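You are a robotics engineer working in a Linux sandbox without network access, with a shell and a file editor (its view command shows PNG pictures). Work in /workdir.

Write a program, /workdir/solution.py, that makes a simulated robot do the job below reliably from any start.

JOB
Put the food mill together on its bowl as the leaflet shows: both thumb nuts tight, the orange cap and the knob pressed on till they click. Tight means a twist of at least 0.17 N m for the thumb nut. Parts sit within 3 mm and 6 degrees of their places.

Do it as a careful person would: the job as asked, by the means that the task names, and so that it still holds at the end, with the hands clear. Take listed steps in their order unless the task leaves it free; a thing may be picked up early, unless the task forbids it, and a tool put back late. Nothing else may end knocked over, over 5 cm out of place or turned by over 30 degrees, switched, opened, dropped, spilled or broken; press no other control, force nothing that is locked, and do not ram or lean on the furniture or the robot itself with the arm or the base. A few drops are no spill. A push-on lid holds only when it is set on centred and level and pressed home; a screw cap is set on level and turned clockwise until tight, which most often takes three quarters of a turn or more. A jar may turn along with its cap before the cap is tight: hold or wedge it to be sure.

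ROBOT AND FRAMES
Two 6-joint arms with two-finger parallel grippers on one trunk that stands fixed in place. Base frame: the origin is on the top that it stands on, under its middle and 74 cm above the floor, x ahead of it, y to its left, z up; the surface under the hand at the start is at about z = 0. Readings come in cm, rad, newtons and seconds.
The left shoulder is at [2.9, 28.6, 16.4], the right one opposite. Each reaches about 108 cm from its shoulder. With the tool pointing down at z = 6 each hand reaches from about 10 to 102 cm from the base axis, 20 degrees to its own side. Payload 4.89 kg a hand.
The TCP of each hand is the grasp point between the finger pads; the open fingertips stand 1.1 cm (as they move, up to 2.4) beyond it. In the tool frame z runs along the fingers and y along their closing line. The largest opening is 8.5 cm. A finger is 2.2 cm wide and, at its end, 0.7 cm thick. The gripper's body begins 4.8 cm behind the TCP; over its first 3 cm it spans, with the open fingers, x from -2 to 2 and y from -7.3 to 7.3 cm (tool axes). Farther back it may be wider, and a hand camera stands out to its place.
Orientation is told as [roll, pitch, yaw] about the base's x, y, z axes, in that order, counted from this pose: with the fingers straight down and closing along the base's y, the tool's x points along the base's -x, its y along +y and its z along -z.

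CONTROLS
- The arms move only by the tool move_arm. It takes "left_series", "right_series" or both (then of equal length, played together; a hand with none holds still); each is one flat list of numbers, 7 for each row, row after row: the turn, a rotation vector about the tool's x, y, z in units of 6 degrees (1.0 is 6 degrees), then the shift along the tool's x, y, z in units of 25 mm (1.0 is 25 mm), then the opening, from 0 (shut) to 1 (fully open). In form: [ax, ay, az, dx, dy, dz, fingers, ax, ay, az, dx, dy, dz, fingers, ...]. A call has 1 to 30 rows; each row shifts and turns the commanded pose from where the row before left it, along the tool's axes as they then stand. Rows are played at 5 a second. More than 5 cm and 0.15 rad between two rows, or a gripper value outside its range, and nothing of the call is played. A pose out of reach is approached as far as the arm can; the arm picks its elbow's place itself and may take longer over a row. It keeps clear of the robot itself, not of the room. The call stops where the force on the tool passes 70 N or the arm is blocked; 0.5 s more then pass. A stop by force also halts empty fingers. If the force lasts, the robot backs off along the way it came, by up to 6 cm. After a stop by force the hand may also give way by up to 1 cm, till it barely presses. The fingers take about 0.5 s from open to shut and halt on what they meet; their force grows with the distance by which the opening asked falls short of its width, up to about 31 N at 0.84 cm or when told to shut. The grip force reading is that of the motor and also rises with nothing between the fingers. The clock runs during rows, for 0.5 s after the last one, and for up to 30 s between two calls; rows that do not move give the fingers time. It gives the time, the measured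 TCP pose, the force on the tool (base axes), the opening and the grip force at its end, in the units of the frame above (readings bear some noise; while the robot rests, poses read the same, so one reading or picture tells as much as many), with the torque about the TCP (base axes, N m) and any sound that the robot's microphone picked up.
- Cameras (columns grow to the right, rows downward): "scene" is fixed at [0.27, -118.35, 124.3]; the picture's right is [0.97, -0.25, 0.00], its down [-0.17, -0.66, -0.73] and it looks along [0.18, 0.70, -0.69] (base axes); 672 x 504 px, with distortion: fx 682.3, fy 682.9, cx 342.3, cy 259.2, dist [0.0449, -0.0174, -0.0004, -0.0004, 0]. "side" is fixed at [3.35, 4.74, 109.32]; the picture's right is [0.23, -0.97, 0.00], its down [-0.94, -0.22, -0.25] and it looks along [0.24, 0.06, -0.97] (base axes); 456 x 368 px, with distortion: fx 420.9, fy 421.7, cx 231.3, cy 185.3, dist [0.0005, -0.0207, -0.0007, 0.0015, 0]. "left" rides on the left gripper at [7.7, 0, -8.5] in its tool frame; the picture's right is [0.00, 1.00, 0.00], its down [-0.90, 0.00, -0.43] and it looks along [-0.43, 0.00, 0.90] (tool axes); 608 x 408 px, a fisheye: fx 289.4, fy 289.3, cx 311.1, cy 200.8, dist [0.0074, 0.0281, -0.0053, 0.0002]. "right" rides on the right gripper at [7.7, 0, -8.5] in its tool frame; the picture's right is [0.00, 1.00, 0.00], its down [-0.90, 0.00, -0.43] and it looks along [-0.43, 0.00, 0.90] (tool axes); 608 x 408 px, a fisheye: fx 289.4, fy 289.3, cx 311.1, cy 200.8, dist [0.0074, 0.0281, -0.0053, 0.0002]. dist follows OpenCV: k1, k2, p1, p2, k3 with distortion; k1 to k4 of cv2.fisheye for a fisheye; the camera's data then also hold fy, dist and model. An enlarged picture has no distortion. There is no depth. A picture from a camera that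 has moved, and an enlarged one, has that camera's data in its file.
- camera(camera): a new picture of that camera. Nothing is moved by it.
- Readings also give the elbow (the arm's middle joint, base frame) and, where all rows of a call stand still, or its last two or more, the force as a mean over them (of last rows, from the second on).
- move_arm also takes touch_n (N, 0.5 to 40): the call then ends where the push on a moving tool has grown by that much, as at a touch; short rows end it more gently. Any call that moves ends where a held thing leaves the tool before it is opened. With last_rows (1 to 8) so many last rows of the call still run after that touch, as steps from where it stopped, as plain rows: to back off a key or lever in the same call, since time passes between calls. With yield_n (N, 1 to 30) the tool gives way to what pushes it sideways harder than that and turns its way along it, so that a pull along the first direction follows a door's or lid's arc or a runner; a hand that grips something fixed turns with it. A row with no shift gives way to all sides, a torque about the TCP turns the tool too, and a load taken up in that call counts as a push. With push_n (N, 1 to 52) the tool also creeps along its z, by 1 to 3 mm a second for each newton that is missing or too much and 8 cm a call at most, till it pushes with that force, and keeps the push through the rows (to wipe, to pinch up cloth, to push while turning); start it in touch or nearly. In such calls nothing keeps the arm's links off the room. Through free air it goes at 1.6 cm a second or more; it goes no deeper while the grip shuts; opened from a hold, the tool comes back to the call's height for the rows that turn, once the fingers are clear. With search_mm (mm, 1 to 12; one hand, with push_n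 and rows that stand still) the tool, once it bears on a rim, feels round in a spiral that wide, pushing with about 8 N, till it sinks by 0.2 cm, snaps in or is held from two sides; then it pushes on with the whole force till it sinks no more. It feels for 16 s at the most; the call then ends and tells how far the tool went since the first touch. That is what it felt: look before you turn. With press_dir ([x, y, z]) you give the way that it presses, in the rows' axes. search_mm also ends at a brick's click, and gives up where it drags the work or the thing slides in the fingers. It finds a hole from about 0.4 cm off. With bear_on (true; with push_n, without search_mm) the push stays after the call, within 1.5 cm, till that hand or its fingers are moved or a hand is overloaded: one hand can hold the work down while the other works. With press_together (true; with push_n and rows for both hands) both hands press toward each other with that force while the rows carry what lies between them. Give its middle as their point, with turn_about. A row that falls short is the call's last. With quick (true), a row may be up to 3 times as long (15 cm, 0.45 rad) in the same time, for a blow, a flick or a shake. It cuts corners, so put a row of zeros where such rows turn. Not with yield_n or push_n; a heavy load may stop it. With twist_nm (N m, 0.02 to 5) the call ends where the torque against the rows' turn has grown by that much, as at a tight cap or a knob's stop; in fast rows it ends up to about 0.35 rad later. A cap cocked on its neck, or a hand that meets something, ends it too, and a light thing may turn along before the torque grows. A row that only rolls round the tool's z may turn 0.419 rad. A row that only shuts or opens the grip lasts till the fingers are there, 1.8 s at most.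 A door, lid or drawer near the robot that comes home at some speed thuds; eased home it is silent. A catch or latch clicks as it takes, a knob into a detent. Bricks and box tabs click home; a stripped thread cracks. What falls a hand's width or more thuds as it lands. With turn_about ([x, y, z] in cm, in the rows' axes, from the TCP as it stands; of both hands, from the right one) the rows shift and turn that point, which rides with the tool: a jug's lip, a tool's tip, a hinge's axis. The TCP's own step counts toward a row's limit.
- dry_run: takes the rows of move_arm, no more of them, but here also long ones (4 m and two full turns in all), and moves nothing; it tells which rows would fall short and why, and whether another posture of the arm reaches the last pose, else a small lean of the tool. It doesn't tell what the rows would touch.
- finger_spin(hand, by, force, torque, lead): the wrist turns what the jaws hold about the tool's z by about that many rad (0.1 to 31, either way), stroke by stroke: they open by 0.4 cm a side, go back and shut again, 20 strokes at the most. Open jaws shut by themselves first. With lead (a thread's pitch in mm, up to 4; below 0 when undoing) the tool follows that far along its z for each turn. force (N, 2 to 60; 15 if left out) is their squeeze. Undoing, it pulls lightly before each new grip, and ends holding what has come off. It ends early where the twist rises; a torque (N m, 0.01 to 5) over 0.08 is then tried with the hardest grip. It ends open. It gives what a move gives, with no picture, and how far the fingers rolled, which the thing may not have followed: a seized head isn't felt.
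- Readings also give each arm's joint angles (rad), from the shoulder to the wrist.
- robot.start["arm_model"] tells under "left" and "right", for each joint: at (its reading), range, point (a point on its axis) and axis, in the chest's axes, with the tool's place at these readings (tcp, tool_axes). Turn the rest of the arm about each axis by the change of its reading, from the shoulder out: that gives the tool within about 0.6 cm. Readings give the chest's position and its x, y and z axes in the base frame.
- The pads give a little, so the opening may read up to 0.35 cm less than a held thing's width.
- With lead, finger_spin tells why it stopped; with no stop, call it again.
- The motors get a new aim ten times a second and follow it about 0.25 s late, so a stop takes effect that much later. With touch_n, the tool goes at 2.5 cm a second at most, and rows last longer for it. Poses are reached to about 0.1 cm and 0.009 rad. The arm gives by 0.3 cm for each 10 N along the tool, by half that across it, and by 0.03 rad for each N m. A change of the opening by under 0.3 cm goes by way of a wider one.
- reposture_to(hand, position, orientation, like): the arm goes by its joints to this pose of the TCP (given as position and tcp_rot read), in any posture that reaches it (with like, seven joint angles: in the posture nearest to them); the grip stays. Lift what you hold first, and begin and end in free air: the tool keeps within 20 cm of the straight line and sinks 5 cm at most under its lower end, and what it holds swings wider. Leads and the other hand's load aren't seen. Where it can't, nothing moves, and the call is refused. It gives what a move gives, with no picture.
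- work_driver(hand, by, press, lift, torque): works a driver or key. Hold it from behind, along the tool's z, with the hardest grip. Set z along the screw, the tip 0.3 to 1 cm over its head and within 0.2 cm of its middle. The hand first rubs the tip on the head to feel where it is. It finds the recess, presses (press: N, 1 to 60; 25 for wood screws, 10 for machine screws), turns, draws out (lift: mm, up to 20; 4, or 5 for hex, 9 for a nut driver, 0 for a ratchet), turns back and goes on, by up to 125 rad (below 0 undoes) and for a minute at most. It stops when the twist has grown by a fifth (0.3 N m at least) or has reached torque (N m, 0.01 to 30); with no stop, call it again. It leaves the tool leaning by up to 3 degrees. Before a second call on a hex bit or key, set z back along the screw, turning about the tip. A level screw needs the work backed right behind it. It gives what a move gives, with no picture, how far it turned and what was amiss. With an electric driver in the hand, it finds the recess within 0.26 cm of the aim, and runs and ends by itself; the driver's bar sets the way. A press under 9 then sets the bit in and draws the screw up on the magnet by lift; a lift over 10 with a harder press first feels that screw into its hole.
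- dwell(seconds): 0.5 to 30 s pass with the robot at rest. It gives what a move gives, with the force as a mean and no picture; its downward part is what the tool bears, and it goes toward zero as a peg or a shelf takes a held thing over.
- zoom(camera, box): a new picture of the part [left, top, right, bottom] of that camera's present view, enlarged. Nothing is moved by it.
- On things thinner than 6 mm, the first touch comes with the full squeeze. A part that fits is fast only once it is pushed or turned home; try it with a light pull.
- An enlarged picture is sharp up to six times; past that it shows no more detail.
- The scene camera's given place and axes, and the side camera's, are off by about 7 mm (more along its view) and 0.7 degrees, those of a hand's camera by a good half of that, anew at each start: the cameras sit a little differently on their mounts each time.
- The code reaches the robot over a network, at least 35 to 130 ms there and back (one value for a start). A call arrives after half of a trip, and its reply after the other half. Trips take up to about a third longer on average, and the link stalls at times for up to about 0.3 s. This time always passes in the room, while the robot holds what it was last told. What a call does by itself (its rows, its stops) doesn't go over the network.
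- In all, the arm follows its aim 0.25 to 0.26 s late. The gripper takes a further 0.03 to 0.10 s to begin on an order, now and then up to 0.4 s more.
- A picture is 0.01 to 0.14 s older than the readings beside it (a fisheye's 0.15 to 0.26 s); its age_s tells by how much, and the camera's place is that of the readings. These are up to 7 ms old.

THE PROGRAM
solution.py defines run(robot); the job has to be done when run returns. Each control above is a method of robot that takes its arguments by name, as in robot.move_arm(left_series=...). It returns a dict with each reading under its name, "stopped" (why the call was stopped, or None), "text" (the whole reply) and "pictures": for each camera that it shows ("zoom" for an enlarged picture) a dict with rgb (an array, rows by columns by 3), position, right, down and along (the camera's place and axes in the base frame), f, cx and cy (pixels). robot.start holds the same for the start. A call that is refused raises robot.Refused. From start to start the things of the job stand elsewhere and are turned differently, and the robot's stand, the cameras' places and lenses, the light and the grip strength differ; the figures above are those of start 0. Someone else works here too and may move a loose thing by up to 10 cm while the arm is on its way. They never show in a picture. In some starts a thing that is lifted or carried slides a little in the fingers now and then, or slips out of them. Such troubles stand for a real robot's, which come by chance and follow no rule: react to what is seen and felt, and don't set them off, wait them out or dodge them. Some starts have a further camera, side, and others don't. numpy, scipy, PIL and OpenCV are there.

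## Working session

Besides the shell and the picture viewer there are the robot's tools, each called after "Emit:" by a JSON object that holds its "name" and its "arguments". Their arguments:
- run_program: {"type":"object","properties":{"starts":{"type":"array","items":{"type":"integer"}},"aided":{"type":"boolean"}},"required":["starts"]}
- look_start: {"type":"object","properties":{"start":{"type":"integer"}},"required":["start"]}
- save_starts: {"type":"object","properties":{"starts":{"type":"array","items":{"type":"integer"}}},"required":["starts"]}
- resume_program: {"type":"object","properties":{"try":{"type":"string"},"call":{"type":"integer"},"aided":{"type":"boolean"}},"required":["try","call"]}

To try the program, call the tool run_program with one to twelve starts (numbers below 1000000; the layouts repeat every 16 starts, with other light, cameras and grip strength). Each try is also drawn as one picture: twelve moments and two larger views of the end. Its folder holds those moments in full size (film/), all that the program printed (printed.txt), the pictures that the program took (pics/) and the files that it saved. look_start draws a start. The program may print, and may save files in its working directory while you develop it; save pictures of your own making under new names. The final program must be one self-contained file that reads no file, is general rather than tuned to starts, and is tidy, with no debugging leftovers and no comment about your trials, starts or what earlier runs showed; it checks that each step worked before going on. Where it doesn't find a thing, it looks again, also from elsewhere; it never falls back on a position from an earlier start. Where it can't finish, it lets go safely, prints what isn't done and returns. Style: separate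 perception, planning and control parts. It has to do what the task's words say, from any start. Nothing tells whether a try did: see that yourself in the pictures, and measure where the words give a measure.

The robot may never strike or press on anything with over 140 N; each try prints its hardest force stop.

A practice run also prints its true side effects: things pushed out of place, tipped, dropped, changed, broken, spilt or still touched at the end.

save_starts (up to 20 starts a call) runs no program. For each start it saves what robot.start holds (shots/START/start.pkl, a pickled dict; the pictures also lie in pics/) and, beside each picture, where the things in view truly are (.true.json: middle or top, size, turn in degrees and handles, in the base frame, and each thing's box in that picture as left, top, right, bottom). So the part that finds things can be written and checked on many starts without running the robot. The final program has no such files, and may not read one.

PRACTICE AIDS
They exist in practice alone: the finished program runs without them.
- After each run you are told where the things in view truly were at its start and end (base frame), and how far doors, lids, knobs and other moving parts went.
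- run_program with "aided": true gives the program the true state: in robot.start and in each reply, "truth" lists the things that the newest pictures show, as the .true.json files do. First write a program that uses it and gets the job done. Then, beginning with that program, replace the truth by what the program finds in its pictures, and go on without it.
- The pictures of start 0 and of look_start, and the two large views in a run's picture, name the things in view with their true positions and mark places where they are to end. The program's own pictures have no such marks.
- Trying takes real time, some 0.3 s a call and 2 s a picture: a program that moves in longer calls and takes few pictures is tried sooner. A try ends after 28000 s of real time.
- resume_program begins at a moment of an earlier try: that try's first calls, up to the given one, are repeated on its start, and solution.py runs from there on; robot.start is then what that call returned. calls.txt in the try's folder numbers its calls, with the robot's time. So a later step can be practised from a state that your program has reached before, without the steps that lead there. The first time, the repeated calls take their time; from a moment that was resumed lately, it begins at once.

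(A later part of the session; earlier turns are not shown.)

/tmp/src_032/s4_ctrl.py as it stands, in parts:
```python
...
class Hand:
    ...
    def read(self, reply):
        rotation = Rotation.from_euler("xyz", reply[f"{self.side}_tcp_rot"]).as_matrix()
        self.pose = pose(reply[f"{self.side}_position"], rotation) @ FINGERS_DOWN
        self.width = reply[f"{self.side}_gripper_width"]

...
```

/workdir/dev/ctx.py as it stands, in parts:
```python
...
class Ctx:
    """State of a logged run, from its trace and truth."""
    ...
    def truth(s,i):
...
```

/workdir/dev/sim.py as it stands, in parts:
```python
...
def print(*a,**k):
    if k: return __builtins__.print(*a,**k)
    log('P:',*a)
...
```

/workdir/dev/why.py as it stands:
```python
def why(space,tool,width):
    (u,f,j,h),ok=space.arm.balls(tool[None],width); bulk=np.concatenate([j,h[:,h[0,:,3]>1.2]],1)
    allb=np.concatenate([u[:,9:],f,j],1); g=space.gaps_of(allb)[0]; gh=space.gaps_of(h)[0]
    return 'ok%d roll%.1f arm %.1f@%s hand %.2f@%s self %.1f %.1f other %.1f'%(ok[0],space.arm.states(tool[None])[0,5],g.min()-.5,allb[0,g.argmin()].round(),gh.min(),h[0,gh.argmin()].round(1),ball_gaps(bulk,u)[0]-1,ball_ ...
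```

```bash
cd /workdir; sed -n 331,720p src/s5_job.py
```

```text
        else:
            if hand.width > 0.2:
                hand.set_opening(max(hand.opening, hand.width + 1.2))
            hand.line(hand.pose @ shift(z=-5), touch_n=10)


class Job:
    """Puts the parts on the mill one after the other, and checks each."""

    ATTEMPTS = 7
    SNUG, TIGHT = 0.2, 0.3  # N m, both above the 0.17 that is asked for
    STEADIED = (BRIDGE, NUT, CRANK)  # put on while the other hand holds the handle
    PROBES = [(0, 0, 0), *ring(0.12, 0, sides=5), *ring(0.24, 0, sides=9, phase=0.3)]  # along x and y, and about z
    STUD_PROBES = [PROBES[0], (0, 0, 0.014), (0, 0, -0.014), *PROBES[1:6], (0, 0, 0.028), (0, 0, -0.028), *PROBES[6:]]

    def __init__(self, robot):
        self.bench = Bench(robot)
        self.handling = Handling(self.bench)
        self.holder = self.handle_grip = self.mill_yaw = None
        self.holding = None  # the hand that is at the handle

    def run(self):
        bench = self.bench
        bench.get_bearings()
        for thing in bench.things[1:]:
            self.persist(thing.part.name, partial(self.build_up_to, thing))
        self.persist("last check", self.check_all)

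    def persist(self, name, step):
        """Tries a step again and again, each time with free hands, a fresh look at the bench and some variety."""
        bench = self.bench
        for attempt in range(self.ATTEMPTS):
            bench.variety = 15.0 * attempt
            try:
                if attempt:
                    self.free_hands()
                    bench.take_stock(bench.overview())
                    if bench.hopper.seated:
                        bench.inspect(self.holder.other)
                return step()
            except Trouble as trouble:
                print(f"{name}: {trouble}")
        raise Trouble(f"gave up on the {name}")

    def free_hands(self):
        """Sets down what is held, lets go of the handle and parks both hands."""
        bench = self.bench
        for hand in bench.hands:
            if hand is not self.holding:
                with suppress(Trouble):
                    self.handling.back_off(hand)
        self.let_go_of_handle()
        for hand in bench.hands:
            if hand.held:
                self.make_way(hand)
                self.handling.set_down(hand, hand.pose[:3, 3])
        self.make_way(bench.left)
        bench.park(bench.left)

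    def make_way(self, hand):
        """Parks the other hand. If this one is in its way, this one goes first."""
        try:
            self.bench.park(hand.other)
        except Trouble:
            self.bench.park(hand)
            self.bench.park(hand.other)

    # Choices

    def spaces(self, hand, part, things=None):
        """The spaces in which the hand would take that part and would put it on."""
        bench = self.bench
        space = bench.space(hand, things).beside(hand.other.arm.all_balls(bench.parking(hand.other), FULL_OPENING))
        if part not in self.STEADIED or not bench.mounted:
            return space, space
        return space, space.beside(self.holder.arm.all_balls(bench.hopper.pose @ self.handle_grip, HANDLE_OPENING))

    def seat_of(self, thing):
        seat = thing.host.pose @ thing.seat
        if thing.part is HOPPER:
            return upright(seat[:3, 3], self.mill_yaw)
        return upright(seat[:3, 3], yaw_of(seat if thing.part is CRANK else self.bench.hopper.pose))

    def transfer(self, hand, thing):
        pitches = {NUT: (0,), HOPPER: PITCHES[:5]}.get(thing.part, PITCHES)
        return plan_transfer(*self.spaces(hand, thing.part), thing, self.seat_of(thing), pitches)

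    def workers(self, thing):
        return [self.holder.other] if thing.part in self.STEADIED else self.bench.hands

    def choose_layout(self):
        """Chooses which way the mill is to face and which hand is to hold its handle."""
        bench = self.bench
        loose = [thing for thing in bench.things[2:] if thing.pose is not None]
        to_left = sum(thing.middle[1] - bench.bowl.middle[1] for thing in loose if thing.part in self.STEADIED) < 0
        best = np.inf, None
        for rank, holder in enumerate(bench.hands if to_left else bench.hands[::-1]):
            for swing in np.radians([0, 20, -20, 10, -10, 32, -32, 45, -45, 70, -70, 95, -95]):
                cost = 35 * rank + 25 * abs(swing)
                if cost + 20 < best[0]:
                    self.holder, self.mill_yaw = holder, swing + np.pi * (holder is bench.left)
                    cost += self.layout_cost(loose, best[0] - cost)
                    best = min(best, (cost, (holder, self.mill_yaw, self.handle_grip)), key=lambda entry: entry[0])
        if best[1] is None:
            raise Trouble("there is no room for the mill on the bowl")
        self.holder, self.mill_yaw, self.handle_grip = best[1]

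    def layout_cost(self, loose, limit):
        """What speaks against the layout. Counting stops at the limit."""
        bench = self.bench
        placed = Thing(HOPPER, pose=self.seat_of(bench.hopper))
        cloud = as_balls(apply(placed.pose, HOPPER.mesh.cloud[::10]), 0)
        if bench.space(self.holder, bench.standing(bench.hopper, bench.bowl)).gaps_of(cloud).min() < 0.5:
            return np.inf
        spaces = {hand: self.spaces(hand, HOPPER, [*bench.standing(bench.hopper), placed])[0] for hand in bench.hands}
        self.handle_grip, room = plan_hold(spaces[self.holder], spaces[self.holder.other], placed.pose)
        cramped = max(8 - apply(placed.pose @ self.handle_grip, -Arm.TOOL * UP)[0], 0)
        cost = 100 * (0.6 - room) + 5 * cramped
        if cost < limit:
            cost += min(300, *(self.transfer(hand, bench.hopper).cost for hand in bench.hands))
        for thing in loose:
            if cost < limit and np.linalg.norm((thing.middle - placed.middle)[:2]) < 25:
                cost += min(400, *(plan_grip(spaces[hand], thing).cost for hand in bench.hands))
        return cost

    # Steps

    def build_up_to(self, last):
        """Puts on, in their order, all parts up to this one that are not in their places."""
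        parts = self.bench.things[1:self.bench.things.index(last) + 1]
        while pending := [thing for thing in parts if not thing.seated]:
            self.put_on(pending[0])

    def put_on(self, thing):
        """Does for one part whatever is still to be done, and checks it."""
        bench, part = self.bench, thing.part
        if thing.pose is None and bench.mounted:
            thing.pose = self.seat_of(thing)  # not being on the bench, it may have fallen into its place
        if thing.pose is None or thing.host.pose is None:
            raise Trouble("it was not found")
        if part is HOPPER and not thing.sits():
            self.prepare_bowl()
        if thing.sits(part.travel if part in FASTENERS else 0.3) or thing.fast and thing.raised:
            hand = self.return_to(thing)
        else:
            hand = self.bring(thing)
        if part is NUT:
            self.screw_tight(hand, thing)
        self.let_go_of_handle()
        self.make_way(hand)
        if part in (CAP, KNOB):
            self.click(hand, thing)
        self.check(hand, thing)

    def prepare_bowl(self):
        """Measures the bowl while the hands are still free, and chooses how the mill is to stand on it."""
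        bench = self.bench
        if not bench.mounted:
            hand = bench.left if bench.bowl.middle[1] > 0 else bench.right
            self.make_way(hand)
            bench.locate(hand, bench.bowl)
            bench.bowl.pose = upright([*bench.bowl.middle[:2], 0])
        self.choose_layout()

    def bring(self, thing):
        """Takes the thing to its seat. The fingers stay round a nut, and let go of anything else."""
        hand, transfer = self.take(thing)
        if thing.part in self.STEADIED:
            self.hold_handle()
        self.insert(hand, self.line_up(hand, transfer.goal))
        if thing.part is NUT:
            thing.pose, thing.fast, hand.held = hand.pose @ hand.held_at, True, None
        else:
            self.handling.release(hand)
        return hand

    def return_to(self, thing):
        """Comes back to a thing that is on its post. The fingers go round a nut."""
        bench, hand = self.bench, self.holder.other
        self.make_way(hand)
        if thing.part in FASTENERS:
            views = bench.inspect(hand, thing)
            if not thing.sits(thing.part.travel):
                raise Trouble("it has come off its post")
        if thing.part is NUT:
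            self.hold_handle()
            transfer = plan_grip(bench.space(hand), thing, straight=True)
            if not np.isfinite(transfer.cost):
                raise Trouble("it cannot be gripped")
            self.handling.reach(hand, thing, transfer.grip, views)
        return hand

    def take(self, thing):
        """Picks the thing up so that it can go on the mill, first moving it to a better place if need be."""
        bench = self.bench

        def suits(frame):
            moved = replace(thing, pose=frame)
            if lean_of(frame) > 1:
                return any(plan_grip(self.spaces(hand, HOPPER)[0], moved).cost < AWKWARD for hand in bench.hands)
            return any(np.isfinite(self.transfer(worker, moved).cost) for worker in self.workers(thing))

        for _ in range(4):
            costs = {hand: self.transfer(hand, thing).cost for hand in self.workers(thing)}
            if not np.isfinite(min(costs.values())):
                costs = {hand: plan_grip(self.spaces(hand, HOPPER)[0], thing).cost for hand in bench.hands}
            hand = min(costs, key=costs.get)
            self.make_way(hand)
            views = bench.locate(hand, thing)
            transfer = self.transfer(hand, thing) if hand in self.workers(thing) else Transfer(np.inf)
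            if np.isfinite(transfer.cost):
                self.handling.pick(hand, thing, transfer.grip, views)
                return hand, transfer
            transfer = plan_grip(bench.space(hand), thing)
            if not np.isfinite(transfer.cost):
                break
            self.handling.pick(hand, thing, transfer.grip, views)
            self.handling.set_down(hand, (hand.pose[:3, 3] + bench.bowl.middle) / 2, suits)
        raise Trouble("it cannot be gripped")

    def hold_handle(self):
        """Steadies the mill by its handle, which also tells exactly which way it faces."""
        hand, bench = self.holder, self.bench
        near = bench.hopper.pose @ self.handle_grip @ shift(z=-HANDLE_STAND_OFF)
        if bench.space(hand).gaps(np.array([near, near @ shift(z=HANDLE_STAND_OFF)]), HANDLE_OPENING).min() < 0.3:
            bench.park(hand.other)
        bench.go(hand, near, HANDLE_OPENING)
        if not bench.glance(hand, (0, -6, 6)):
            raise Trouble("the mill is not where it was")
        self.holding = hand
        tool = bench.hopper.pose @ self.handle_grip
        if hand.line(tool @ shift(z=-1), touch_n=5) or hand.line(tool, touch_n=5):
            raise Trouble("the fingers met something on the way to the handle")
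        hand.set_opening(0)
        if abs(hand.width - HANDLE_WIDTH) > 0.45:
            raise Trouble("the fingers did not close on the handle")
        bench.move_mill(upright(bench.hopper.pose[:3, 3], yaw_of(hand.pose @ inverse(self.handle_grip))))

    def let_go_of_handle(self):
        if self.holding:
            self.holding, hand = None, self.holding
            hand.set_opening(HANDLE_OPENING)
            hand.line(hand.pose @ shift(z=-HANDLE_STAND_OFF))

    def line_up(self, hand, goal):
        """Brings the held thing over its seat. Returns its goal as seen from there."""
        bench, thing = self.bench, hand.held
        guide = thing.guide
        spin = turn(z=yaw_of(goal) - yaw_of(self.seat_of(thing)))

        def hover():
            bench.go(hand, shift(z=thing.part.travel + HOVER) @ self.seat_of(thing) @ spin @ inverse(hand.held_at))
            if not self.handling.watch_load(hand):
                raise Trouble("it cannot be made out in the fingers")

        hover()
        if guide is bench.bowl:
            if not bench.bowl_is_there(hand):
                raise Trouble("the bowl is no longer where it was")
        elif not bench.glance(hand, (0, 0, 6), may_turn=not self.holding) and not self.holding:
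            bench.inspect(hand)
            hover()
        if guide not in (bench.bowl, bench.hopper):
            view = hand.look(apply(guide.pose, thing.post), 3.0, pause=0)
            spread = [0.15, 0.15, 1e-3, 1e-3, 1e-3, 1e-3]
            frame, shares = fit_pose(guide.part, guide.pose, [view], spread, 0.25, bench.standing(guide))
            if shares[0] > bench.GOOD_SHARE:
                guide.pose = frame
        goal = self.seat_of(thing) @ spin
        goal[:2, 3] = apply(guide.pose, thing.post)[:2]
        if bench.space(hand).gaps(goal @ inverse(hand.held_at), hand.width)[0] < -0.1:
            raise Trouble("it has slid too far in the fingers")
        return goal

    def insert(self, hand, goal):
        """Lowers the held thing to its seat. Where it catches, it is lifted and tried a little to the side."""
        thing = hand.held
        stages = [(goal, 0.0, self.PROBES)]
        if thing.part is BRIDGE:
            on_studs = pose(self.seat_of(thing)[:3, 3], goal[:3, :3])
            stages = [(goal, 1.6, self.PROBES), (on_studs, 0.0, self.STUD_PROBES)]
        height = thing.part.travel + 0.4
        for aim, until, probes in stages:
            for x, y, yaw in probes:
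                hand.creep_to(shift(x, y, height) @ aim @ turn(z=yaw) @ inverse(hand.held_at), hand.held_at[:3, 3])
                touched = hand.feel_down(height - until + (0 if until else 0.5))
                height = (hand.pose @ hand.held_at)[2, 3] - goal[2, 3]
                through = height < max(0.45, 0 if touched else until + 0.3)
                if self.thread_takes(hand) if thing.part is NUT else through:
                    break
                height += 0.35
            else:
                raise Trouble("it does not go down to its seat")

    @staticmethod
    def thread_takes(hand):
        """Gives the held nut a first turn, and tries it with a light pull."""
        start = hand.pose
        room = Arm.ROLL_LIMIT - hand.arm.states(start[None])[0, 5]
        hand.press(3, [start @ turn(z=angle) for angle in np.linspace(0, min(2.0, room), 11)[1:]])
        if hand.line(shift(z=0.4) @ hand.pose, stride=0.1, touch_n=3):
            return True
        hand.line(shift(z=0.5) @ start)
        return False

    def screw_tight(self, hand, nut):
        """Spins the nut down until the wrist feels enough twist, and then gives it a little more."""
        if not any(hand.spin(31, self.SNUG) for _ in range(4)):
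            raise Trouble("it does not get tight")
        hand.spin(1.0, self.TIGHT)
        nut.pose = self.seat_of(nut)
        hand.line(hand.pose @ shift(z=-stand_off(NUT)))

    def listen(self, thing):
        """Takes in what was heard while working on the thing. A push on the knob can lever the cap off."""
        while self.bench.sounds:
            if self.bench.sounds.pop(0) == "snap":
                thing.fast = True
            else:
                self.bench.cap.fast = self.bench.cap.seated = False

    def click(self, hand, thing):
        """Makes the cap or the knob click, unless it already has."""
        self.listen(thing)
        for _ in range(2):
            if not thing.fast:
                self.press_on(hand, thing)
                self.listen(thing)
        if not thing.fast:
            raise Trouble("it does not click")

    def press_on(self, hand, thing):
        """Presses the cap or the knob with the shut fingertips, harder and harder, until something is heard."""
        bench = self.bench
        top = apply(thing.pose, (0, 0, thing.part.mesh.high[2]))
        tools = np.array([upright(top, yaw) @ turn(y=pitch) @ FINGERS_DOWN @ shift(z=-fingertip(0))
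                          for pitch in np.radians([0, 15, -15, 30, -30]) for yaw in np.radians(range(0, 360, 15))])
        gaps = bench.space(hand, bench.standing(thing)).gaps(tools, 0)
        outward = thing.host.pose[:3, 0] * [1, 1, 0]
        costs = np.abs(hand.arm.states(tools)[:, 5]) + 20 * np.maximum(1 - gaps, 0) + 40 * (1 + tools[:, 2, 2])
        tool = tools[np.argmin(costs)]
        bench.go(hand, shift(z=1.5) @ tool, opening=0.0)
        hand.creep_to(shift(z=0.5) @ tool)
        hand.feel_down(1.2, touch=2, stride=0.1)
        steps = [(force, 0.0) for force in (4, 8, 12, 16)] if thing.part is CAP else [(2.5, 0.08)] * 6 + [(4, 0.0)]
        for force, slide in steps:
            if bench.sounds:
                break
            hand.press(force, [shift(*slide * outward) @ hand.pose] * 4)
        hand.line(shift(z=2.5) @ hand.pose, stride=0.6)

    def check(self, hand, *things):
        """Makes sure from two sides that the things sit in their places."""
        self.bench.inspect(hand, *things)
        for thing in things:
            thing.seated = thing.sits(0.5 if thing.part in (CAP, KNOB) else 0.3)
        for thing in things:
            if not thing.seated:
                raise Trouble(f"the {thing.part.name} does not sit in its place")
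            if thing.part is HOPPER:
                thing.pose = upright((thing.host.pose @ thing.seat)[:3, 3], yaw_of(thing.pose))

    def check_all(self):
        """Looks once more at what holds the mill together, after mending what an earlier look found amiss."""
        bench = self.bench
        self.build_up_to(bench.knob)
        self.make_way(self.holder.other)
        self.check(self.holder.other, *(thing for thing in bench.things if thing.part in FASTENERS))
        self.listen(bench.knob)
        if not bench.cap.fast:
            raise Trouble("the cap has come off")


def run(robot):
    job = Job(robot)
    try:
        job.run()
    except Trouble as trouble:
        print(f"Stopped: {trouble}.")
    for _ in range(3):
        try:
            job.free_hands()
            break
        except Trouble as trouble:
            print(f"While letting go: {trouble}.")
    undone = [thing.part.name for thing in job.bench.things[1:] if not thing.seated]
    print(f"Not done: {', '.join(undone)}." if undone else "The mill is assembled.")
```

```bash
cd /workdir; ls runs | tail -15; cat dev/t.sh dev/pics.py dev/ctx.py dev/calls.py; bash dev/t.sh 32 48 385 540 200
```

```text
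030_start58
030_start59
031_start5
032_start48
032_start49
032_start51
032_start52
032_start55
032_start56
032_start57
032_start58
032_start60
032_start61
032_start62
032_start63
# usage: t.sh run start from to [width]
awk -v a=$3 -v b=$4 '/^#/{n=substr($1,2)+0; if(n>=a&&n<=b)print}' /workdir/runs/$(printf %03d $1)_start$2/trace.txt | grep -v "sight(\|[0-9] > \|free_hands\|PRINT" | sed -E 's/ t[0-9]+ / /; s/lean\(/l(/g; s/ -> None//; s/(pick|insert)\(.*yaw [-0-9.]+(,\.)?\)/\1/; s/line_up\(.*\) -> /line_up /; s/ (dyaw|tilt|sc) ?/ \1/g; s/feel_down/fd/' | cut -c1-${5:-150}
exec(open('/workdir/dev/ctx.py').read())
ims=[]
for spec in sys.argv[1:]:
    run,st,a,b=map(int,spec.split(':')); log=loadlog('/workdir/runs/%03d_start%d'%(run,st))
    for i in range(a,b+1):
        if log[i][0]=='zoom':
            p=log[i][2]['pictures']['zoom']; im=cv2.imread(p['rgb']); cv2.putText(im,'%d#%d'%(st,i),(10,40),0,1.3,(0,0,255),3); ims.append(im)
save(ims,'p',cols=min(4,len(ims)),size=380)
exec(open('/workdir/dev/lib.py').read()); exec(open('/workdir/dev/why.py').read())
import re as _re, os
class Ctx:
    """State of a logged run, from its trace and truth."""
    def __init__(s,run,start):
        s.d=glob.glob('/workdir/runs/%03d_start%d'%(run,start))[0]; s.log=loadlog(s.d); s.trace=open(s.d+'/trace.txt').read(); s.start=start
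        s.rb=Replay(s.log); s.job=Job(s.rb); s.b=b=s.job.bench
        for side,v in _re.findall(r'calibrate\((\w+),\.\) -> None (d\[.*?\] r\[.*?\])',s.trace):
            x=list(map(float,_re.findall(r'-?\d+\.\d+',v))); getattr(b,side).optics.mount=CAMERA_MOUNT@shift(*x[:3])@turn(*np.radians(x[3:]))
        s.zooms=[i for i,(n,k,r) in enumerate(s.log) if n=='zoom']
        ov=[s.view(i) for i in s.zooms[:10]]
        for h in b.hands: h.optics.balance([v for v in ov if v.optics is h.optics])
        b.room.measure(ov); b.room.clutter=0; b.room.right=-46
    def at(s,i):
        r=next(r for n,k,r in s.log[i::-1] if 'time' in r)
        for h in s.b.hands: h.read(r); h.opening=h.width
        return r
    def view(s,i):
        s.at(i); n,k,r=s.log[i]; s.rb.reply=r; return getattr(s.b,k['camera']).look((30,0,0),5,pause=0)
    def views(s,a,b): return [s.view(i) for i in s.zooms if a<=i<=b]
    def truth(s,i):
        tr={}
        for n,k,r in s.log[:i+1]:
            for name in {t['name'] for t in r.get('truth') or []}: 
                new=[t for t in r['truth'] if t['name']==name]
                if name=='thumb nut' and len(new)==1 and len(tr.get(name,[]))==2:
                    old=tr[name]; new.append(max(old,key=lambda t:np.linalg.norm(np.subtract(t['centre'],new[0]['centre']))))
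                tr[name]=new
        return tr
    def place(s,i):
        tr=s.truth(i); s.at(i)
        for t in s.b.things+s.b.trays:
            ps=[tpose(x) for n,xs in tr.items() if NAMES.get(n) is t.part for x in xs]
            t.pose=ps[-1 if t is s.b.things[7] else 0] if ps else None
        s.b.hopper.seated=s.b.hopper.pose[2,3]>4
    def lines(s,pat): return [(int(l.split()[0][1:]),l) for l in s.trace.splitlines() if l.startswith('#') and _re.search(pat,l)]
def save(ims,name,cols=4,size=400):
    ims=[cv2.resize(np.ascontiguousarray(im),(size,size),interpolation=cv2.INTER_AREA) for im in ims]; ims+=[ims[0]*0]*(-len(ims)%cols)
    cv2.imwrite('/workdir/v/'+name+'.png',np.vstack([np.hstack(ims[i:i+cols]) for i in range(0,len(ims),cols)]))
import pickle,sys,numpy as np
run,st,a,b=map(int,sys.argv[1:5])
log=pickle.load(open('/workdir/runs/%03d_start%d/log.pkl'%(run,st),'rb'))
for i in range(a,b+1):
    n,k,r=log[i]
    if 'time' not in r or n=='dwell': continue
    s=k.get('hand') or ('left' if 'left_series' in k else 'right'); rows=np.reshape(k.get(s+'_series',[0]*7),(-1,7))
    print(i,n[:4],s[0],len(rows),np.round(rows[:,3:6].sum(0)*2.5,2),'o%.1f'%(rows[-1,6]*8.54),r[s+'_position'],np.round(r[s+'_tcp_rot'],2),'F',r[s+'_wrist_force'],'w',r[s+'_gripper_width'],(r['stopped'] or '')[:18],r.get('heard') or '')
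#393 watch_load(right) -> True w2.35 held [20.03 -7.97 2.89] l(-0.0 -0.3) yaw -119.0 err[0.03 0.03 -0.11] dyaw7.0 tilt1.0
#393 pick w2.35 held [20.03 -7.97 2.89] l(-0.0 -0.3) yaw -119.0 err[0.03 0.03 -0.11] dyaw7.0 tilt1.0
#396 refit(hopper,.,0.05) -> ([27.35 8.90 5.20] l(-0.0 -0.0) yaw 170.0 0.75) hopper was [27.43 8.92 5.20] l(0.0 0.0) yaw 169.8 err[0.14 0.03 -0.04] dyaw-0.2 tilt0.0
#396 glance(left,(0 -6 6)) -> True hopper [27.35 8.90 5.20] l(0.0 0.0) yaw 170.0 err[0.05 0.01 -0.04] dyaw0.0 tilt0.0 sc0.73
#399 hold_handle() w2.19 F[ 0.1 -0.3  0.7] hopper [27.35 8.90 5.20] l(0.0 0.0) yaw 169.9 err[0.05 0.01 -0.04] dyaw-0.1 tilt0.0 sc0.73
#400 HEARD thud
#400 STOPPED move_arm stopped in row 14 (right hand): the held thing left the tool; the commanded pose is now the measured one
#400 ! line_up(right,[35.00 7.56 12.80] l(0.0 0.0) yaw -115.2) the thumb nut slipped out of the fingers
#400 ! put_on(thumb nut) the thumb nut slipped out of the fingers
#440 take_stock(.) room 74.0 72.0 -46.0
#446 inspect(right) -> . hopper [27.34 8.94 5.20] l(0.0 0.0) yaw 169.8 err[0.05 0.05 -0.04] dyaw-0.2 tilt0.0 sc0.70
#450 refit(small tray,.) -> ([37.93 -18.04 -0.01] l(-0.2 0.1) yaw -90.2 0.64) small tray was [37.97 -18.18 -0.01] l(-0.2 0.1) yaw -90.4 err[-0.03 -0.18 -0.06] dyaw-0.4 tilt0.0
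#450 follow_trays(right,thumb nut)  90.3 err[-0.05 -0.15 0.14] dyaw0.3 tilt0.0 |  -90.2 err[-0.08 -0.04 -0.06] dyaw-0.2 tilt0.0
#453 locate(right,thumb nut) -> . thumb nut [27.00 -3.27 -0.37] l(0.0 0.0) yaw -5.4 err[0.00 0.03 -0.37] dyaw-8.4 tilt180.0 sc0.70
#463 watch_load(right) -> True w2.36 held [26.99 -3.19 2.60] l(-0.2 0.1) yaw -5.4 err[-0.01 0.01 -0.40] dyaw-8.4 tilt180.0
#463 pick w2.36 held [26.99 -3.19 2.60] l(-0.2 0.1) yaw -5.4 err[-0.01 0.01 -0.40] dyaw-8.4 tilt180.0
#465 fd(3.30) -> False z2.98 F[0.  0.7 0.3] [17.92 -4.05 -0.35] l(0.3 0.1) yaw -29.8 
#467 set_down(right,.,.) 
#470 follow_trays(right,thumb nut)  90.3 err[-0.05 -0.15 0.14] dyaw0.3 tilt0.0 |  -90.2 err[-0.08 -0.04 -0.06] dyaw-0.2 tilt0.0
#473 locate(right,thumb nut) -> . thumb nut [17.93 -4.02 -0.38] l(0.0 0.0) yaw -29.7 err[0.03 -0.02 -0.38] dyaw-7.7 tilt180.0 sc0.63
#483 watch_load(right) -> True w2.37 held [17.98 -3.98 2.45] l(-0.1 0.4) yaw -29.6 err[-0.02 0.02 -0.35] dyaw-7.6 tilt180.0
#483 pick w2.37 held [17.98 -3.98 2.45] l(-0.1 0.4) yaw -29.6 err[-0.02 0.02 -0.35] dyaw-7.6 tilt180.0
#487 refit(hopper,.,0.05) -> ([27.31 8.89 5.20] l(-0.0 -0.0) yaw 170.3 0.71) hopper was [27.34 8.94 5.20] l(0.0 0.0) yaw 169.8 err[0.05 0.05 -0.04] dyaw-0.2 tilt0.0
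#487 glance(left,(0 -6 6)) -> True hopper [27.31 8.89 5.20] l(0.0 0.0) yaw 170.3 err[-0.00 -0.00 -0.04] dyaw0.3 tilt0.0 sc0.70
#490 hold_handle() w2.20 F[-0.5  1.   0.5] hopper [27.31 8.89 5.20] l(0.0 0.0) yaw 170.2 err[-0.00 -0.00 -0.04] dyaw0.2 tilt0.0 sc0.70
#493 watch_load(right) -> True w2.37 held [34.96 7.53 17.16] l(0.1 -0.1) yaw -55.2 err[-0.04 0.03 -0.44] dyaw-8.2 tilt180.0
#495 refit(hopper,.,0.00) -> ([27.32 8.96 5.20] l(0.0 0.0) yaw 170.2 0.70) hopper was [27.31 8.89 5.20] l(0.0 0.0) yaw 170.2 err[-0.00 -0.00 -0.04] dyaw0.2 tilt0.0
#495 glance(right,(0 0 6)) -> True hopper [27.32 8.96 5.20] l(0.0 0.0) yaw 170.2 err[0.01 0.07 -0.04] dyaw0.2 tilt0.0 sc0.70
#495 line_up [34.91 7.65 12.80] l(0.0 0.0) yaw -55.2 w2.37 held [34.97 7.53 17.16] l(0.1 -0.1) yaw -55.2 err[-0.03 0.03 -0.34] dyaw-8.2 tilt180.0
#499 fd(1.70) -> True z15.49 F[-0.8  0.   1. ] [34.87 7.59 12.40] l(0.1 -0.1) yaw -55.2 
#500 press(3,.) z15.48 F[-0.1 -0.5  1.2] 
#502 thread_takes(right) -> False 
#506 fd(0.45) -> True z15.51 F[-1.  -0.4  0.1] [35.07 7.66 12.42] l(-0.1 -0.1) yaw -55.6 
#507 press(3,.) z15.50 F[-0.1  0.5  1. ] 
#509 thread_takes(right) -> False 
#513 fd(0.47) -> False z15.53 F[ 0.3 -1.6  0.9] [34.92 7.73 12.44] l(-0.2 0.1) yaw -55.6 
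#514 press(3,.) z15.48 F[ 0.7 -3.6  3.1] 
#515 thread_takes(right) -> True 
#515 insert w2.37 held [34.95 7.81 12.40] l(-0.1 -0.1) yaw -170.2 err[-0.05 0.00 -0.40] dyaw-9.2 tilt180.0
#516 spin(31,0.20) -> False z15.35 19.199
#517 spin(31,0.20) -> False z15.53 18.85
#518 spin(31,0.20) -> False z15.57 18.85
#519 spin(31,0.20) -> False z15.53 18.85
#519 ! put_on(thumb nut) it does not get tight
```

```bash
cd /workdir; bash dev/t.sh 32 63 395 520 200; for d in runs/0[23]*; do grep -H "slipped out" $d/trace.txt 2>/dev/null | grep "put_on\|build_up" | head -3 | sed -E 's/trace.txt//' | cut -c1-140; done
```

```text
#400 inspect(right,thumb nut) -> . hopper [23.47 4.57 5.20] l(0.0 0.0) yaw 169.4 err[0.00 -0.03 -0.04] dyaw0.4 tilt0.0 sc0.71 | thumb nut [31.01 3.13 12.80] l(0.1 1.7) yaw 166.9 err[0.01 -0.04 -0.00] 
#400 check(right,thumb nut) d[0.022 0.029 -0.002] r[1.69 0.24 -2.55]
#400 put_on(thumb nut) 
#403 follow_trays(right,crank)  92.3 err[-0.07 -0.12 0.12] dyaw0.3 tilt0.0 |  -89.9 err[0.08 -0.08 -0.07] dyaw0.1 tilt0.0
#406 locate(right,crank) -> . crank [43.53 11.23 0.08] l(-7.8 0.8) yaw 160.0 err[0.09 0.03 -0.01] dyaw0.0 tilt7.0 sc0.81
#415 ! watch_load(right) the crank slipped out of the fingers
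#415 ! pick the crank slipped out of the fingers
#415 ! put_on(crank) the crank slipped out of the fingers
#416 STOPPED move_arm stopped in row 1 (right hand): the held thing left the tool; the commanded pose is now the measured one
#492 take_stock(.) room 74.0 72.0 -46.0
#498 inspect(right) -> . hopper [23.48 4.59 5.20] l(0.0 0.0) yaw 169.3 err[0.02 -0.01 -0.04] dyaw0.3 tilt0.0 sc0.72
#499 return_to(crank) -> right 
#507 ! inspect(right,crank) the crank is not on the mill
#507 ! check(right,crank) the crank is not on the mill
#507 ! put_on(crank) the crank is not on the mill
runs/029_start24/:#507 t787 ! put_on(bridge bar) the bridge bar slipped out of the fingers
runs/029_start26/:#221 t340 ! put_on(bridge bar) the bridge bar slipped out of the fingers
runs/029_start27/:#106 t182 ! put_on(sieve disc) the sieve disc slipped out of the fingers
runs/030_start48/:#137 t240 ! put_on(paddle) the paddle slipped out of the fingers
runs/030_start49/:#418 t941 ! put_on(orange cap) the orange cap slipped out of the fingers
runs/030_start56/:#142 t276 ! put_on(sieve disc) the sieve disc slipped out of the fingers
runs/032_start48/:#400 t808 ! put_on(thumb nut) the thumb nut slipped out of the fingers
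runs/032_start63/:#415 t990 ! put_on(crank) the crank slipped out of the fingers
```

```bash
cd /workdir; python3 dev/calls.py 32 63 406 420; python3 dev/pics.py 32:63:400:440; cat > dev/q.py <<'E'
exec(open('/workdir/dev/ctx.py').read())
c=Ctx(32,63)
for i in (406,412,414,415,416,425,440,490,600):
    t=c.truth(i).get('crank'); print(i,t)
E
python3 dev/q.py
```

```text
407 move r 19 [-2.02  1.52  4.21] o3.5 [42.46, 11.35, 8.05] [ 0.03 -0.13 -0.35] F [-0.1, 0.9, 0.1] w 3.52  
408 move r 3 [0. 0. 0.] o3.9 [42.46, 11.34, 8.05] [ 0.03 -0.13 -0.35] F [0.7, 0.1, -0.7] w 3.92  
411 move r 3 [ 0.03 -0.07  4.05] o3.9 [43.14, 11.21, 4.03] [ 0.03 -0.13 -0.35] F [0.5, -0.4, -0.6] w 3.92  
412 move r 1 [ 0.16 -0.03  0.98] o3.9 [43.06, 11.19, 3.02] [ 0.04 -0.14 -0.35] F [0.6, 0.3, -0.1] w 3.92  
413 move r 3 [0. 0. 0.] o0.0 [43.05, 11.19, 3.01] [ 0.04 -0.14 -0.35] F [-0.5, 0.0, -0.2] w 2.25  
414 move r 3 [-0.41  0.13 -2.97] o0.0 [42.9, 11.29, 6.07] [ 0.04 -0.14 -0.35] F [0.2, 0.1, 0.2] w 1.79  
416 move r 18 [ 13.75 -46.74 -24.91] o0.0 [42.9, 11.28, 6.04] [ 0.04 -0.14 -0.35] F [0.7, -0.2, 0.0] w 0.0 stopped in row 1 ( 
417 move r 18 [ 13.75 -46.74 -24.91] o0.0 [26.8, -37.02, 29.98] [-0.  0.  0.] F [-0.4, 1.0, -0.1] w 0.0  
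418 move l 3 [0. 0. 0.] o8.5 [26.9, 37.02, 30.05] [-0.  0. -0.] F [0.2, -0.6, 0.0] w 8.49  
406 None
412 None
414 None
415 None
416 None
425 None
440 None
490 None
600 None
```

View /workdir/v/p.png

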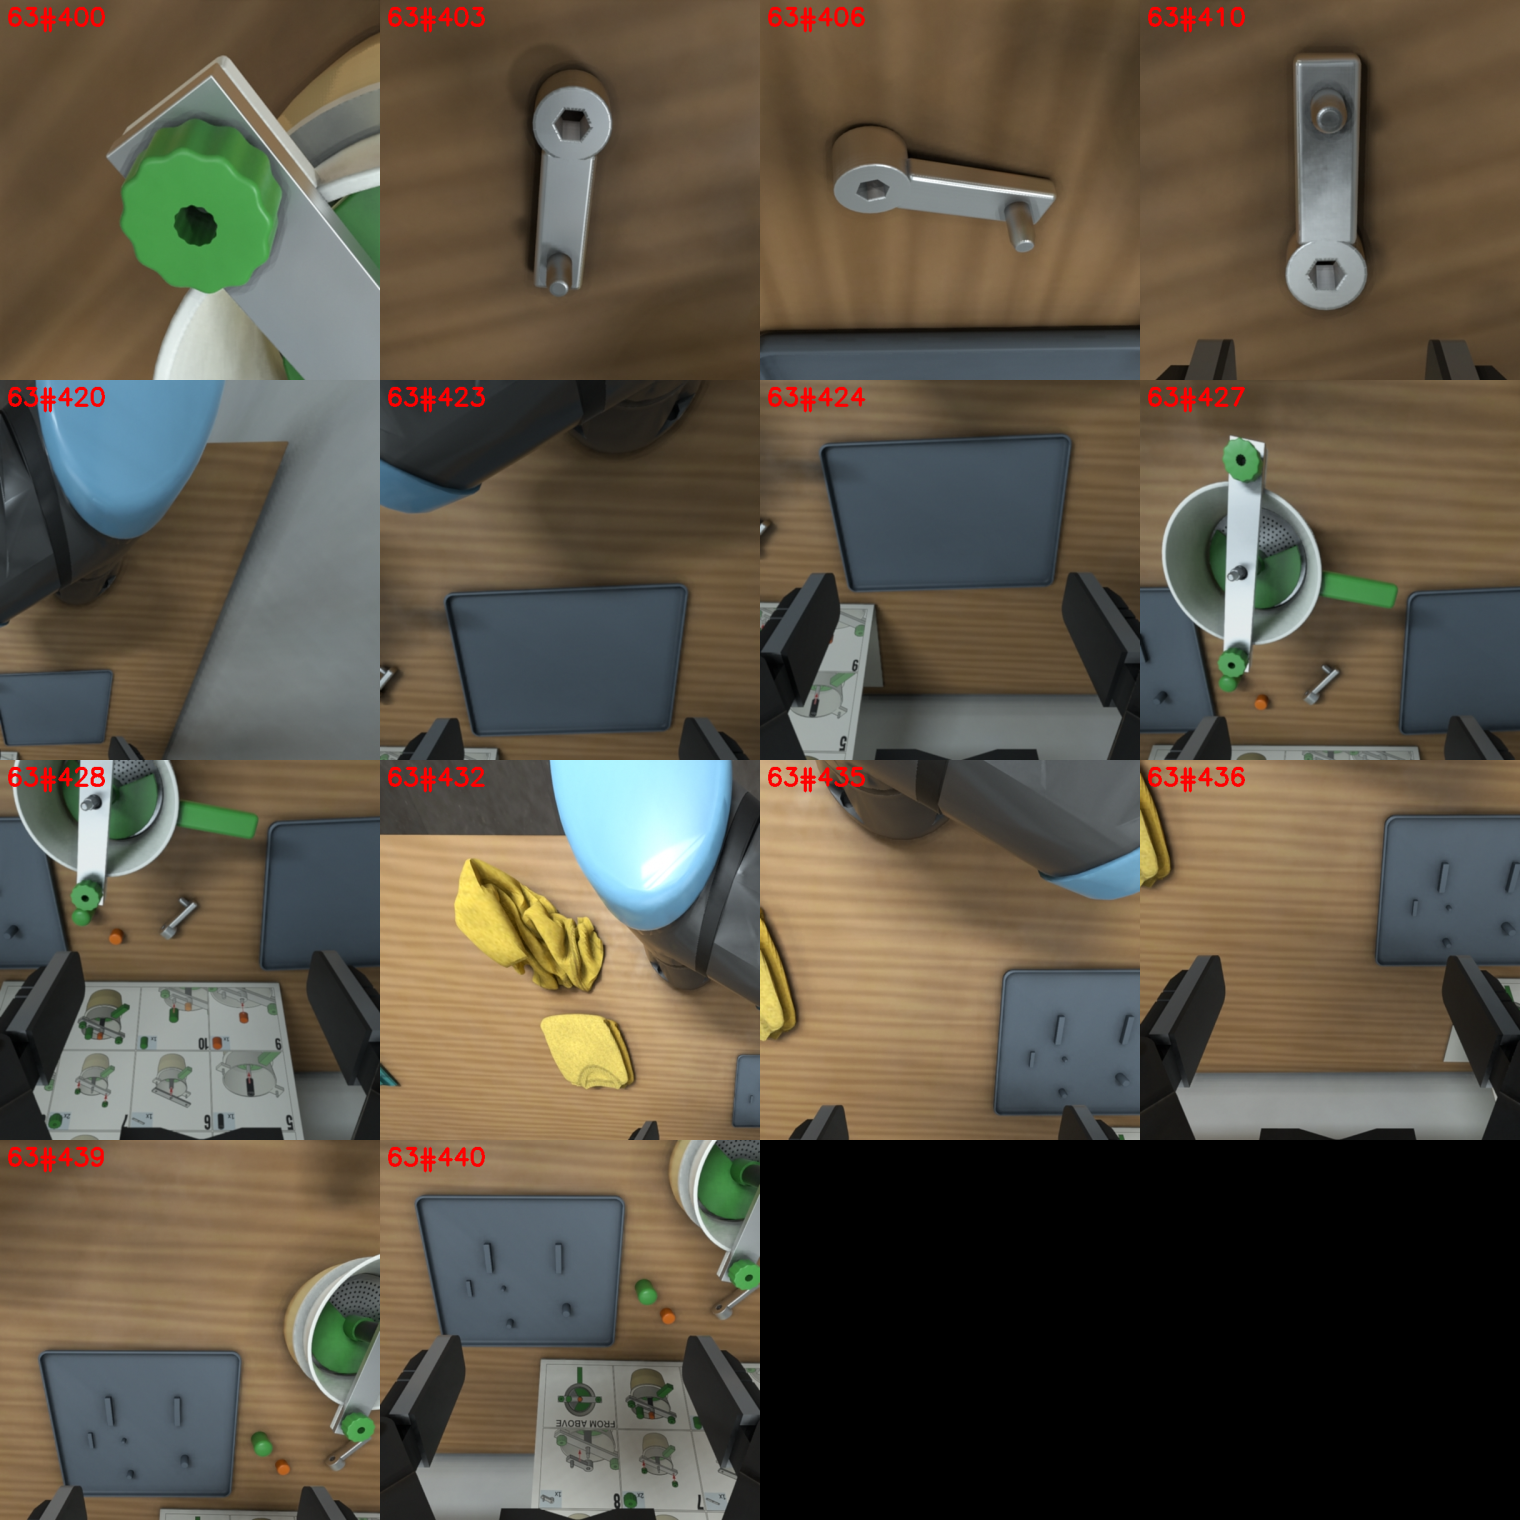

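```bash
cd /workdir; python3 dev/pics.py 32:48:449:457 32:48:470:478 32:48:383:393; cat dev/lib.py dev/trace.py dev/wrap.py dev/build.py | cut -c1-260
```

```text
import glob,sys,pickle,time
sys.path.insert(0,'/workdir/dev')
for f in sorted(glob.glob('/workdir/src/s*.py')): exec(compile(open(f).read(),f,'exec'))
np.set_printoptions(precision=3,suppress=True,linewidth=160)
from mont import mont
import shots
def oldload(f,side='left',mount=None):
    p=pickle.load(open('/workdir/runs/'+f+'.pkl','rb'))
    Rt=Rotation.from_matrix(np.c_[p['right'],p['down'],p['along']]).as_matrix()@CAMERA_MOUNT[:3,:3].T
    return View(p,pose(p['tcp'],Rt),CAMERA_MOUNT if mount is None else mount)
def draw(mesh,frame,view,im=None,col=(0,0,255)):
    if im is None: im=np.clip(view.rgb[:,:,::-1]*1.2,0,255).astype(np.uint8).copy()
    o=Outline(mesh,frame,view)
    for u in o.pixels(frame): cv2.circle(im,(int(round(u[0]*8)),int(round(u[1]*8))),8,col,-1,cv2.LINE_AA,3)
    return im
def show(T): return '['+' '.join('%.3f'%x for x in T[:3,3])+'] lean(%.1f %.1f) yaw %.1f'%(*np.degrees(T[:2,2]),np.degrees(yaw_of(T)))
def err(T): return 'd[%.3f %.3f %.3f] r[%.2f %.2f %.2f]'%(*T[:3,3],*np.degrees(turn_vector(T)))
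NAMES={'puree bowl':BOWL,'mill hopper':HOPPER,'sieve disc':SIEVE,'mill paddle':PADDLE,'spacer sleeve':SLEEVE,'bridge bar':BRIDGE,'thumb nut':NUT,'mill crank':CRANK,'shaft cap':CAP,'crank knob':KNOB,'hopper tray':LARGE_TRAY,'crank tray':SMALL_TRAY}
def tpose(t):
    part=NAMES[t['name']]; c=list(t['centre'])
    if 'tray' in t['name']: return upright([c[0],c[1],0],np.radians(t['yaw']))
    return upright(c,np.radians(t['yaw']))@turn(y=np.radians(t['tilt']) if part is CRANK else 0)@shift(*-part.mesh.middle)
def truths(s): return [(NAMES[t['name']],tpose(t)) for t in shots.truth(s%16) if t['name'] in NAMES]
def unpack(r):
    r=dict(r)
    if r.get('pictures'): r['pictures']={k:dict(p,rgb=cv2.imread(p['rgb'])[:,:,::-1] if isinstance(p['rgb'],str) else cv2.imdecode(p['rgb'],1)) for k,p in r['pictures'].items()}
    return r
def loadlog(d):
    log=pickle.load(open(d+'/log.pkl','rb')); files=sorted(glob.glob(d+'/pics/*zoom*.png'),key=lambda f:int(f.split('/')[-1].split('_')[0]))
    for n,k,r in log:
        for name,p in (r.get('pictures') or {}).items():
            if p['rgb'] is None: p['rgb']=files.pop(0) if name=='zoom' else d+'/pics/000_%s.png'%name
    return log
class Replay:
    class Refused(Exception): pass
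    def __init__(s,log): s.start=unpack(log[0][2])
    def zoom(s,**k): return unpack(s.reply)
def logviews(d,mounts=None):
    """[(call, side, view)] of a run"""
    log=loadlog(d); rb=Replay(log); hands={s:Hand(rb,s,[]) for s in('left','right')}; out=[]; hands['left'].other,hands['right'].other=hands['right'],hands['left']
    for i,(n,k,r) in enumerate(log):
        if 'time' in r:
            for h in hands.values(): h.read(r)
        if n=='zoom':
            h=hands[k['camera']]; rb.reply=r
            if mounts: h.optics.mount=mounts[h.side]
            v=h.look((30,0,0),5,pause=0); v.side=h.side
            out.append((i,h.side,v))
    return out
SURVEYS=sorted(glob.glob('/workdir/runs/02[34]_*'),key=lambda d:int(d.split('start')[1]))

def survey(d,cal=True):
    s=int(d.split('start')[1]); M=pickle.load(open('/workdir/dev/mounts.pkl','rb'))
    vs=[v for _,_,v in logviews(d,M[s] if cal else None)[:9 if '023' in d else 12]]
    for side in('left','right'):
        own=[v for v in vs if v.side==side]; own[0].optics.balance(own)
    return s,vs
COL={'wood':(40,90,140),'cream':(150,230,240),'green':(0,200,0),'orange':(0,120,255),'blue':(160,80,0),'grey':(220,220,220),'black':(255,0,255)}
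def tintim(v,op=None):
    im=np.zeros_like(v.rgb)
    for k,c in COL.items(): im[v.tints[k]]=c
    if op is not None: im[~op]//=3
    return im

# ---- tracing ----
NAMES={'puree bowl':BOWL,'mill hopper':HOPPER,'sieve disc':SIEVE,'mill paddle':PADDLE,'spacer sleeve':SLEEVE,'bridge bar':BRIDGE,'thumb nut':NUT,'mill crank':CRANK,'shaft cap':CAP,'crank knob':KNOB,'hopper tray':LARGE_TRAY,'crank tray':SMALL_TRAY}
TRACE=open('trace.txt','w')
def say(*a):
    print('#%d t%.0f'%(len(REC.log)-1,REC.last['time']),*a,file=TRACE,flush=True)
def vs_truth(part,frame):
    if frame is None: return 'None'
    ts=[t for n,p in NAMES.items() if p is part for t in REC.truth.get(n,[])]
    m=apply(frame,part.mesh.middle)
    if not ts: return show(frame)
    t=min(ts,key=lambda t:np.linalg.norm(np.array(t['centre'])-m))
    return show(frame)+' err[%.2f %.2f %.2f] dyaw %.1f tilt %.1f'%(*(m-t['centre']),np.degrees(wrap(yaw_of(frame)-np.radians(t['yaw']),part.period or 1e-9)),t['tilt'])
def brief(x):
    if isinstance(x,Hand): return x.side
    if isinstance(x,Thing): return x.part.name
    if isinstance(x,Part): return x.name
    if isinstance(x,np.ndarray) and x.shape==(4,4): return show(x)
    if isinstance(x,(float,np.floating)): return '%.2f'%x
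    if isinstance(x,(bool,np.bool_,int,str,type(None))): return str(x)[:60]
    if isinstance(x,tuple): return '('+' '.join(map(brief,x))+')'
    return '.'
def traced(cls,name,after=None,enter=False):
    raw=cls.__dict__.get(name)
    if raw is None: return
    static=isinstance(raw,staticmethod); f=raw.__func__ if static else raw
    def g(*a,**k):
        head=name+'('+','.join(brief(x) for x in (a if static else a[1:]))+')'
        if enter: say('>',head)
        try: r=f(*a,**k)
        except Trouble as e:
            say('!',head,e); raise
        say(head,'->',brief(r),after(*a,**k) if after else '')
        return r
    setattr(cls,name,staticmethod(g) if static else g)
def thing_state(t): return '%s %s sc%.2f'%(t.part.name,vs_truth(t.part,t.pose),t.score)
def load_state(h): return 'w%.2f held %s'%(h.width,vs_truth(h.held.part,h.pose@h.held_at)) if h.held else 'w%.2f'%h.width
exec(TRACES)
_print=print
def print(*a,**k):
    if 'file' in k or str(a[0]).startswith(('calls','Not done','The mill','Traceback')) or 'Error' in str(a[0]): _print(*a,**k)
    if 'file' not in k: say('PRINT',*a)


# ---- development wrapper ----
import pickle, time, traceback, resource
np.set_printoptions(precision=3, suppress=True, linewidth=170)
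def show(T): return '['+' '.join('%.2f'%x for x in T[:3,3])+'] lean(%.1f %.1f) yaw %.1f'%(*np.degrees(T[:2,2]),np.degrees(yaw_of(T)))
def err(T): return 'd[%.3f %.3f %.3f] r[%.2f %.2f %.2f]'%(*T[:3,3],*np.degrees(turn_vector(T)))
def pack(r):
    r=dict(r)
    if r.get('pictures'):
        r['pictures']={k:dict(p,rgb=None) for k,p in r['pictures'].items()}
    return r
class Recorder:
    def __init__(s,robot):
        s._r=robot; s.start=robot.start; s.Refused=robot.Refused; s.log=[('start',{},pack(robot.start))]; s.last=robot.start; s.truth={}; s.note(robot.start); s.pics=0
    def note(s,r):
        for n in {t['name'] for t in r.get('truth',[]) or []}: s.truth[n]=[t for t in r['truth'] if t['name']==n]
    def __getattr__(s,name):
        def call(**k):
            r=getattr(s._r,name)(**k); s.log.append((name,k,pack(r))); s.note(r)
            if 'time' in r: s.last=r
            if r.get('pictures'): s.pics+=1
            if r.get('heard'): say('HEARD',r['heard'])
            if r.get('stopped') and not any(w in r['stopped'] for w in ('as much as was asked','twist')): say('STOPPED',name,r['stopped'])
            return r
        return call
_run=run
def run(robot):
    global REC
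    REC=rec=Recorder(robot); t=time.process_time(); w=time.time()
    try: _run(rec)
    except Exception: print(traceback.format_exc()[-900:])
    finally:
        pickle.dump(rec.log,open('log.pkl','wb')); print('calls',len(rec.log),'pics',rec.pics,'cpu %.0f'%(time.process_time()-t),'wall %.0f'%(time.time()-w),'MB',resource.getrusage(0).ru_maxrss//1024)
import glob,sys
src=''.join(open(f).read() for f in sorted(glob.glob('/workdir/src/s*.py')))
if 'final' not in sys.argv:
    src+=open('/workdir/dev/wrap.py').read()+'\nTRACES='+repr(open('/workdir/dev/traces.py').read())+'\n'+open('/workdir/dev/trace.py').read()
    for f in sys.argv[1:]: src+='\n'+open(f).read()
open('/workdir/solution.py','w').write(src)
compile(src,'solution.py','exec')
```

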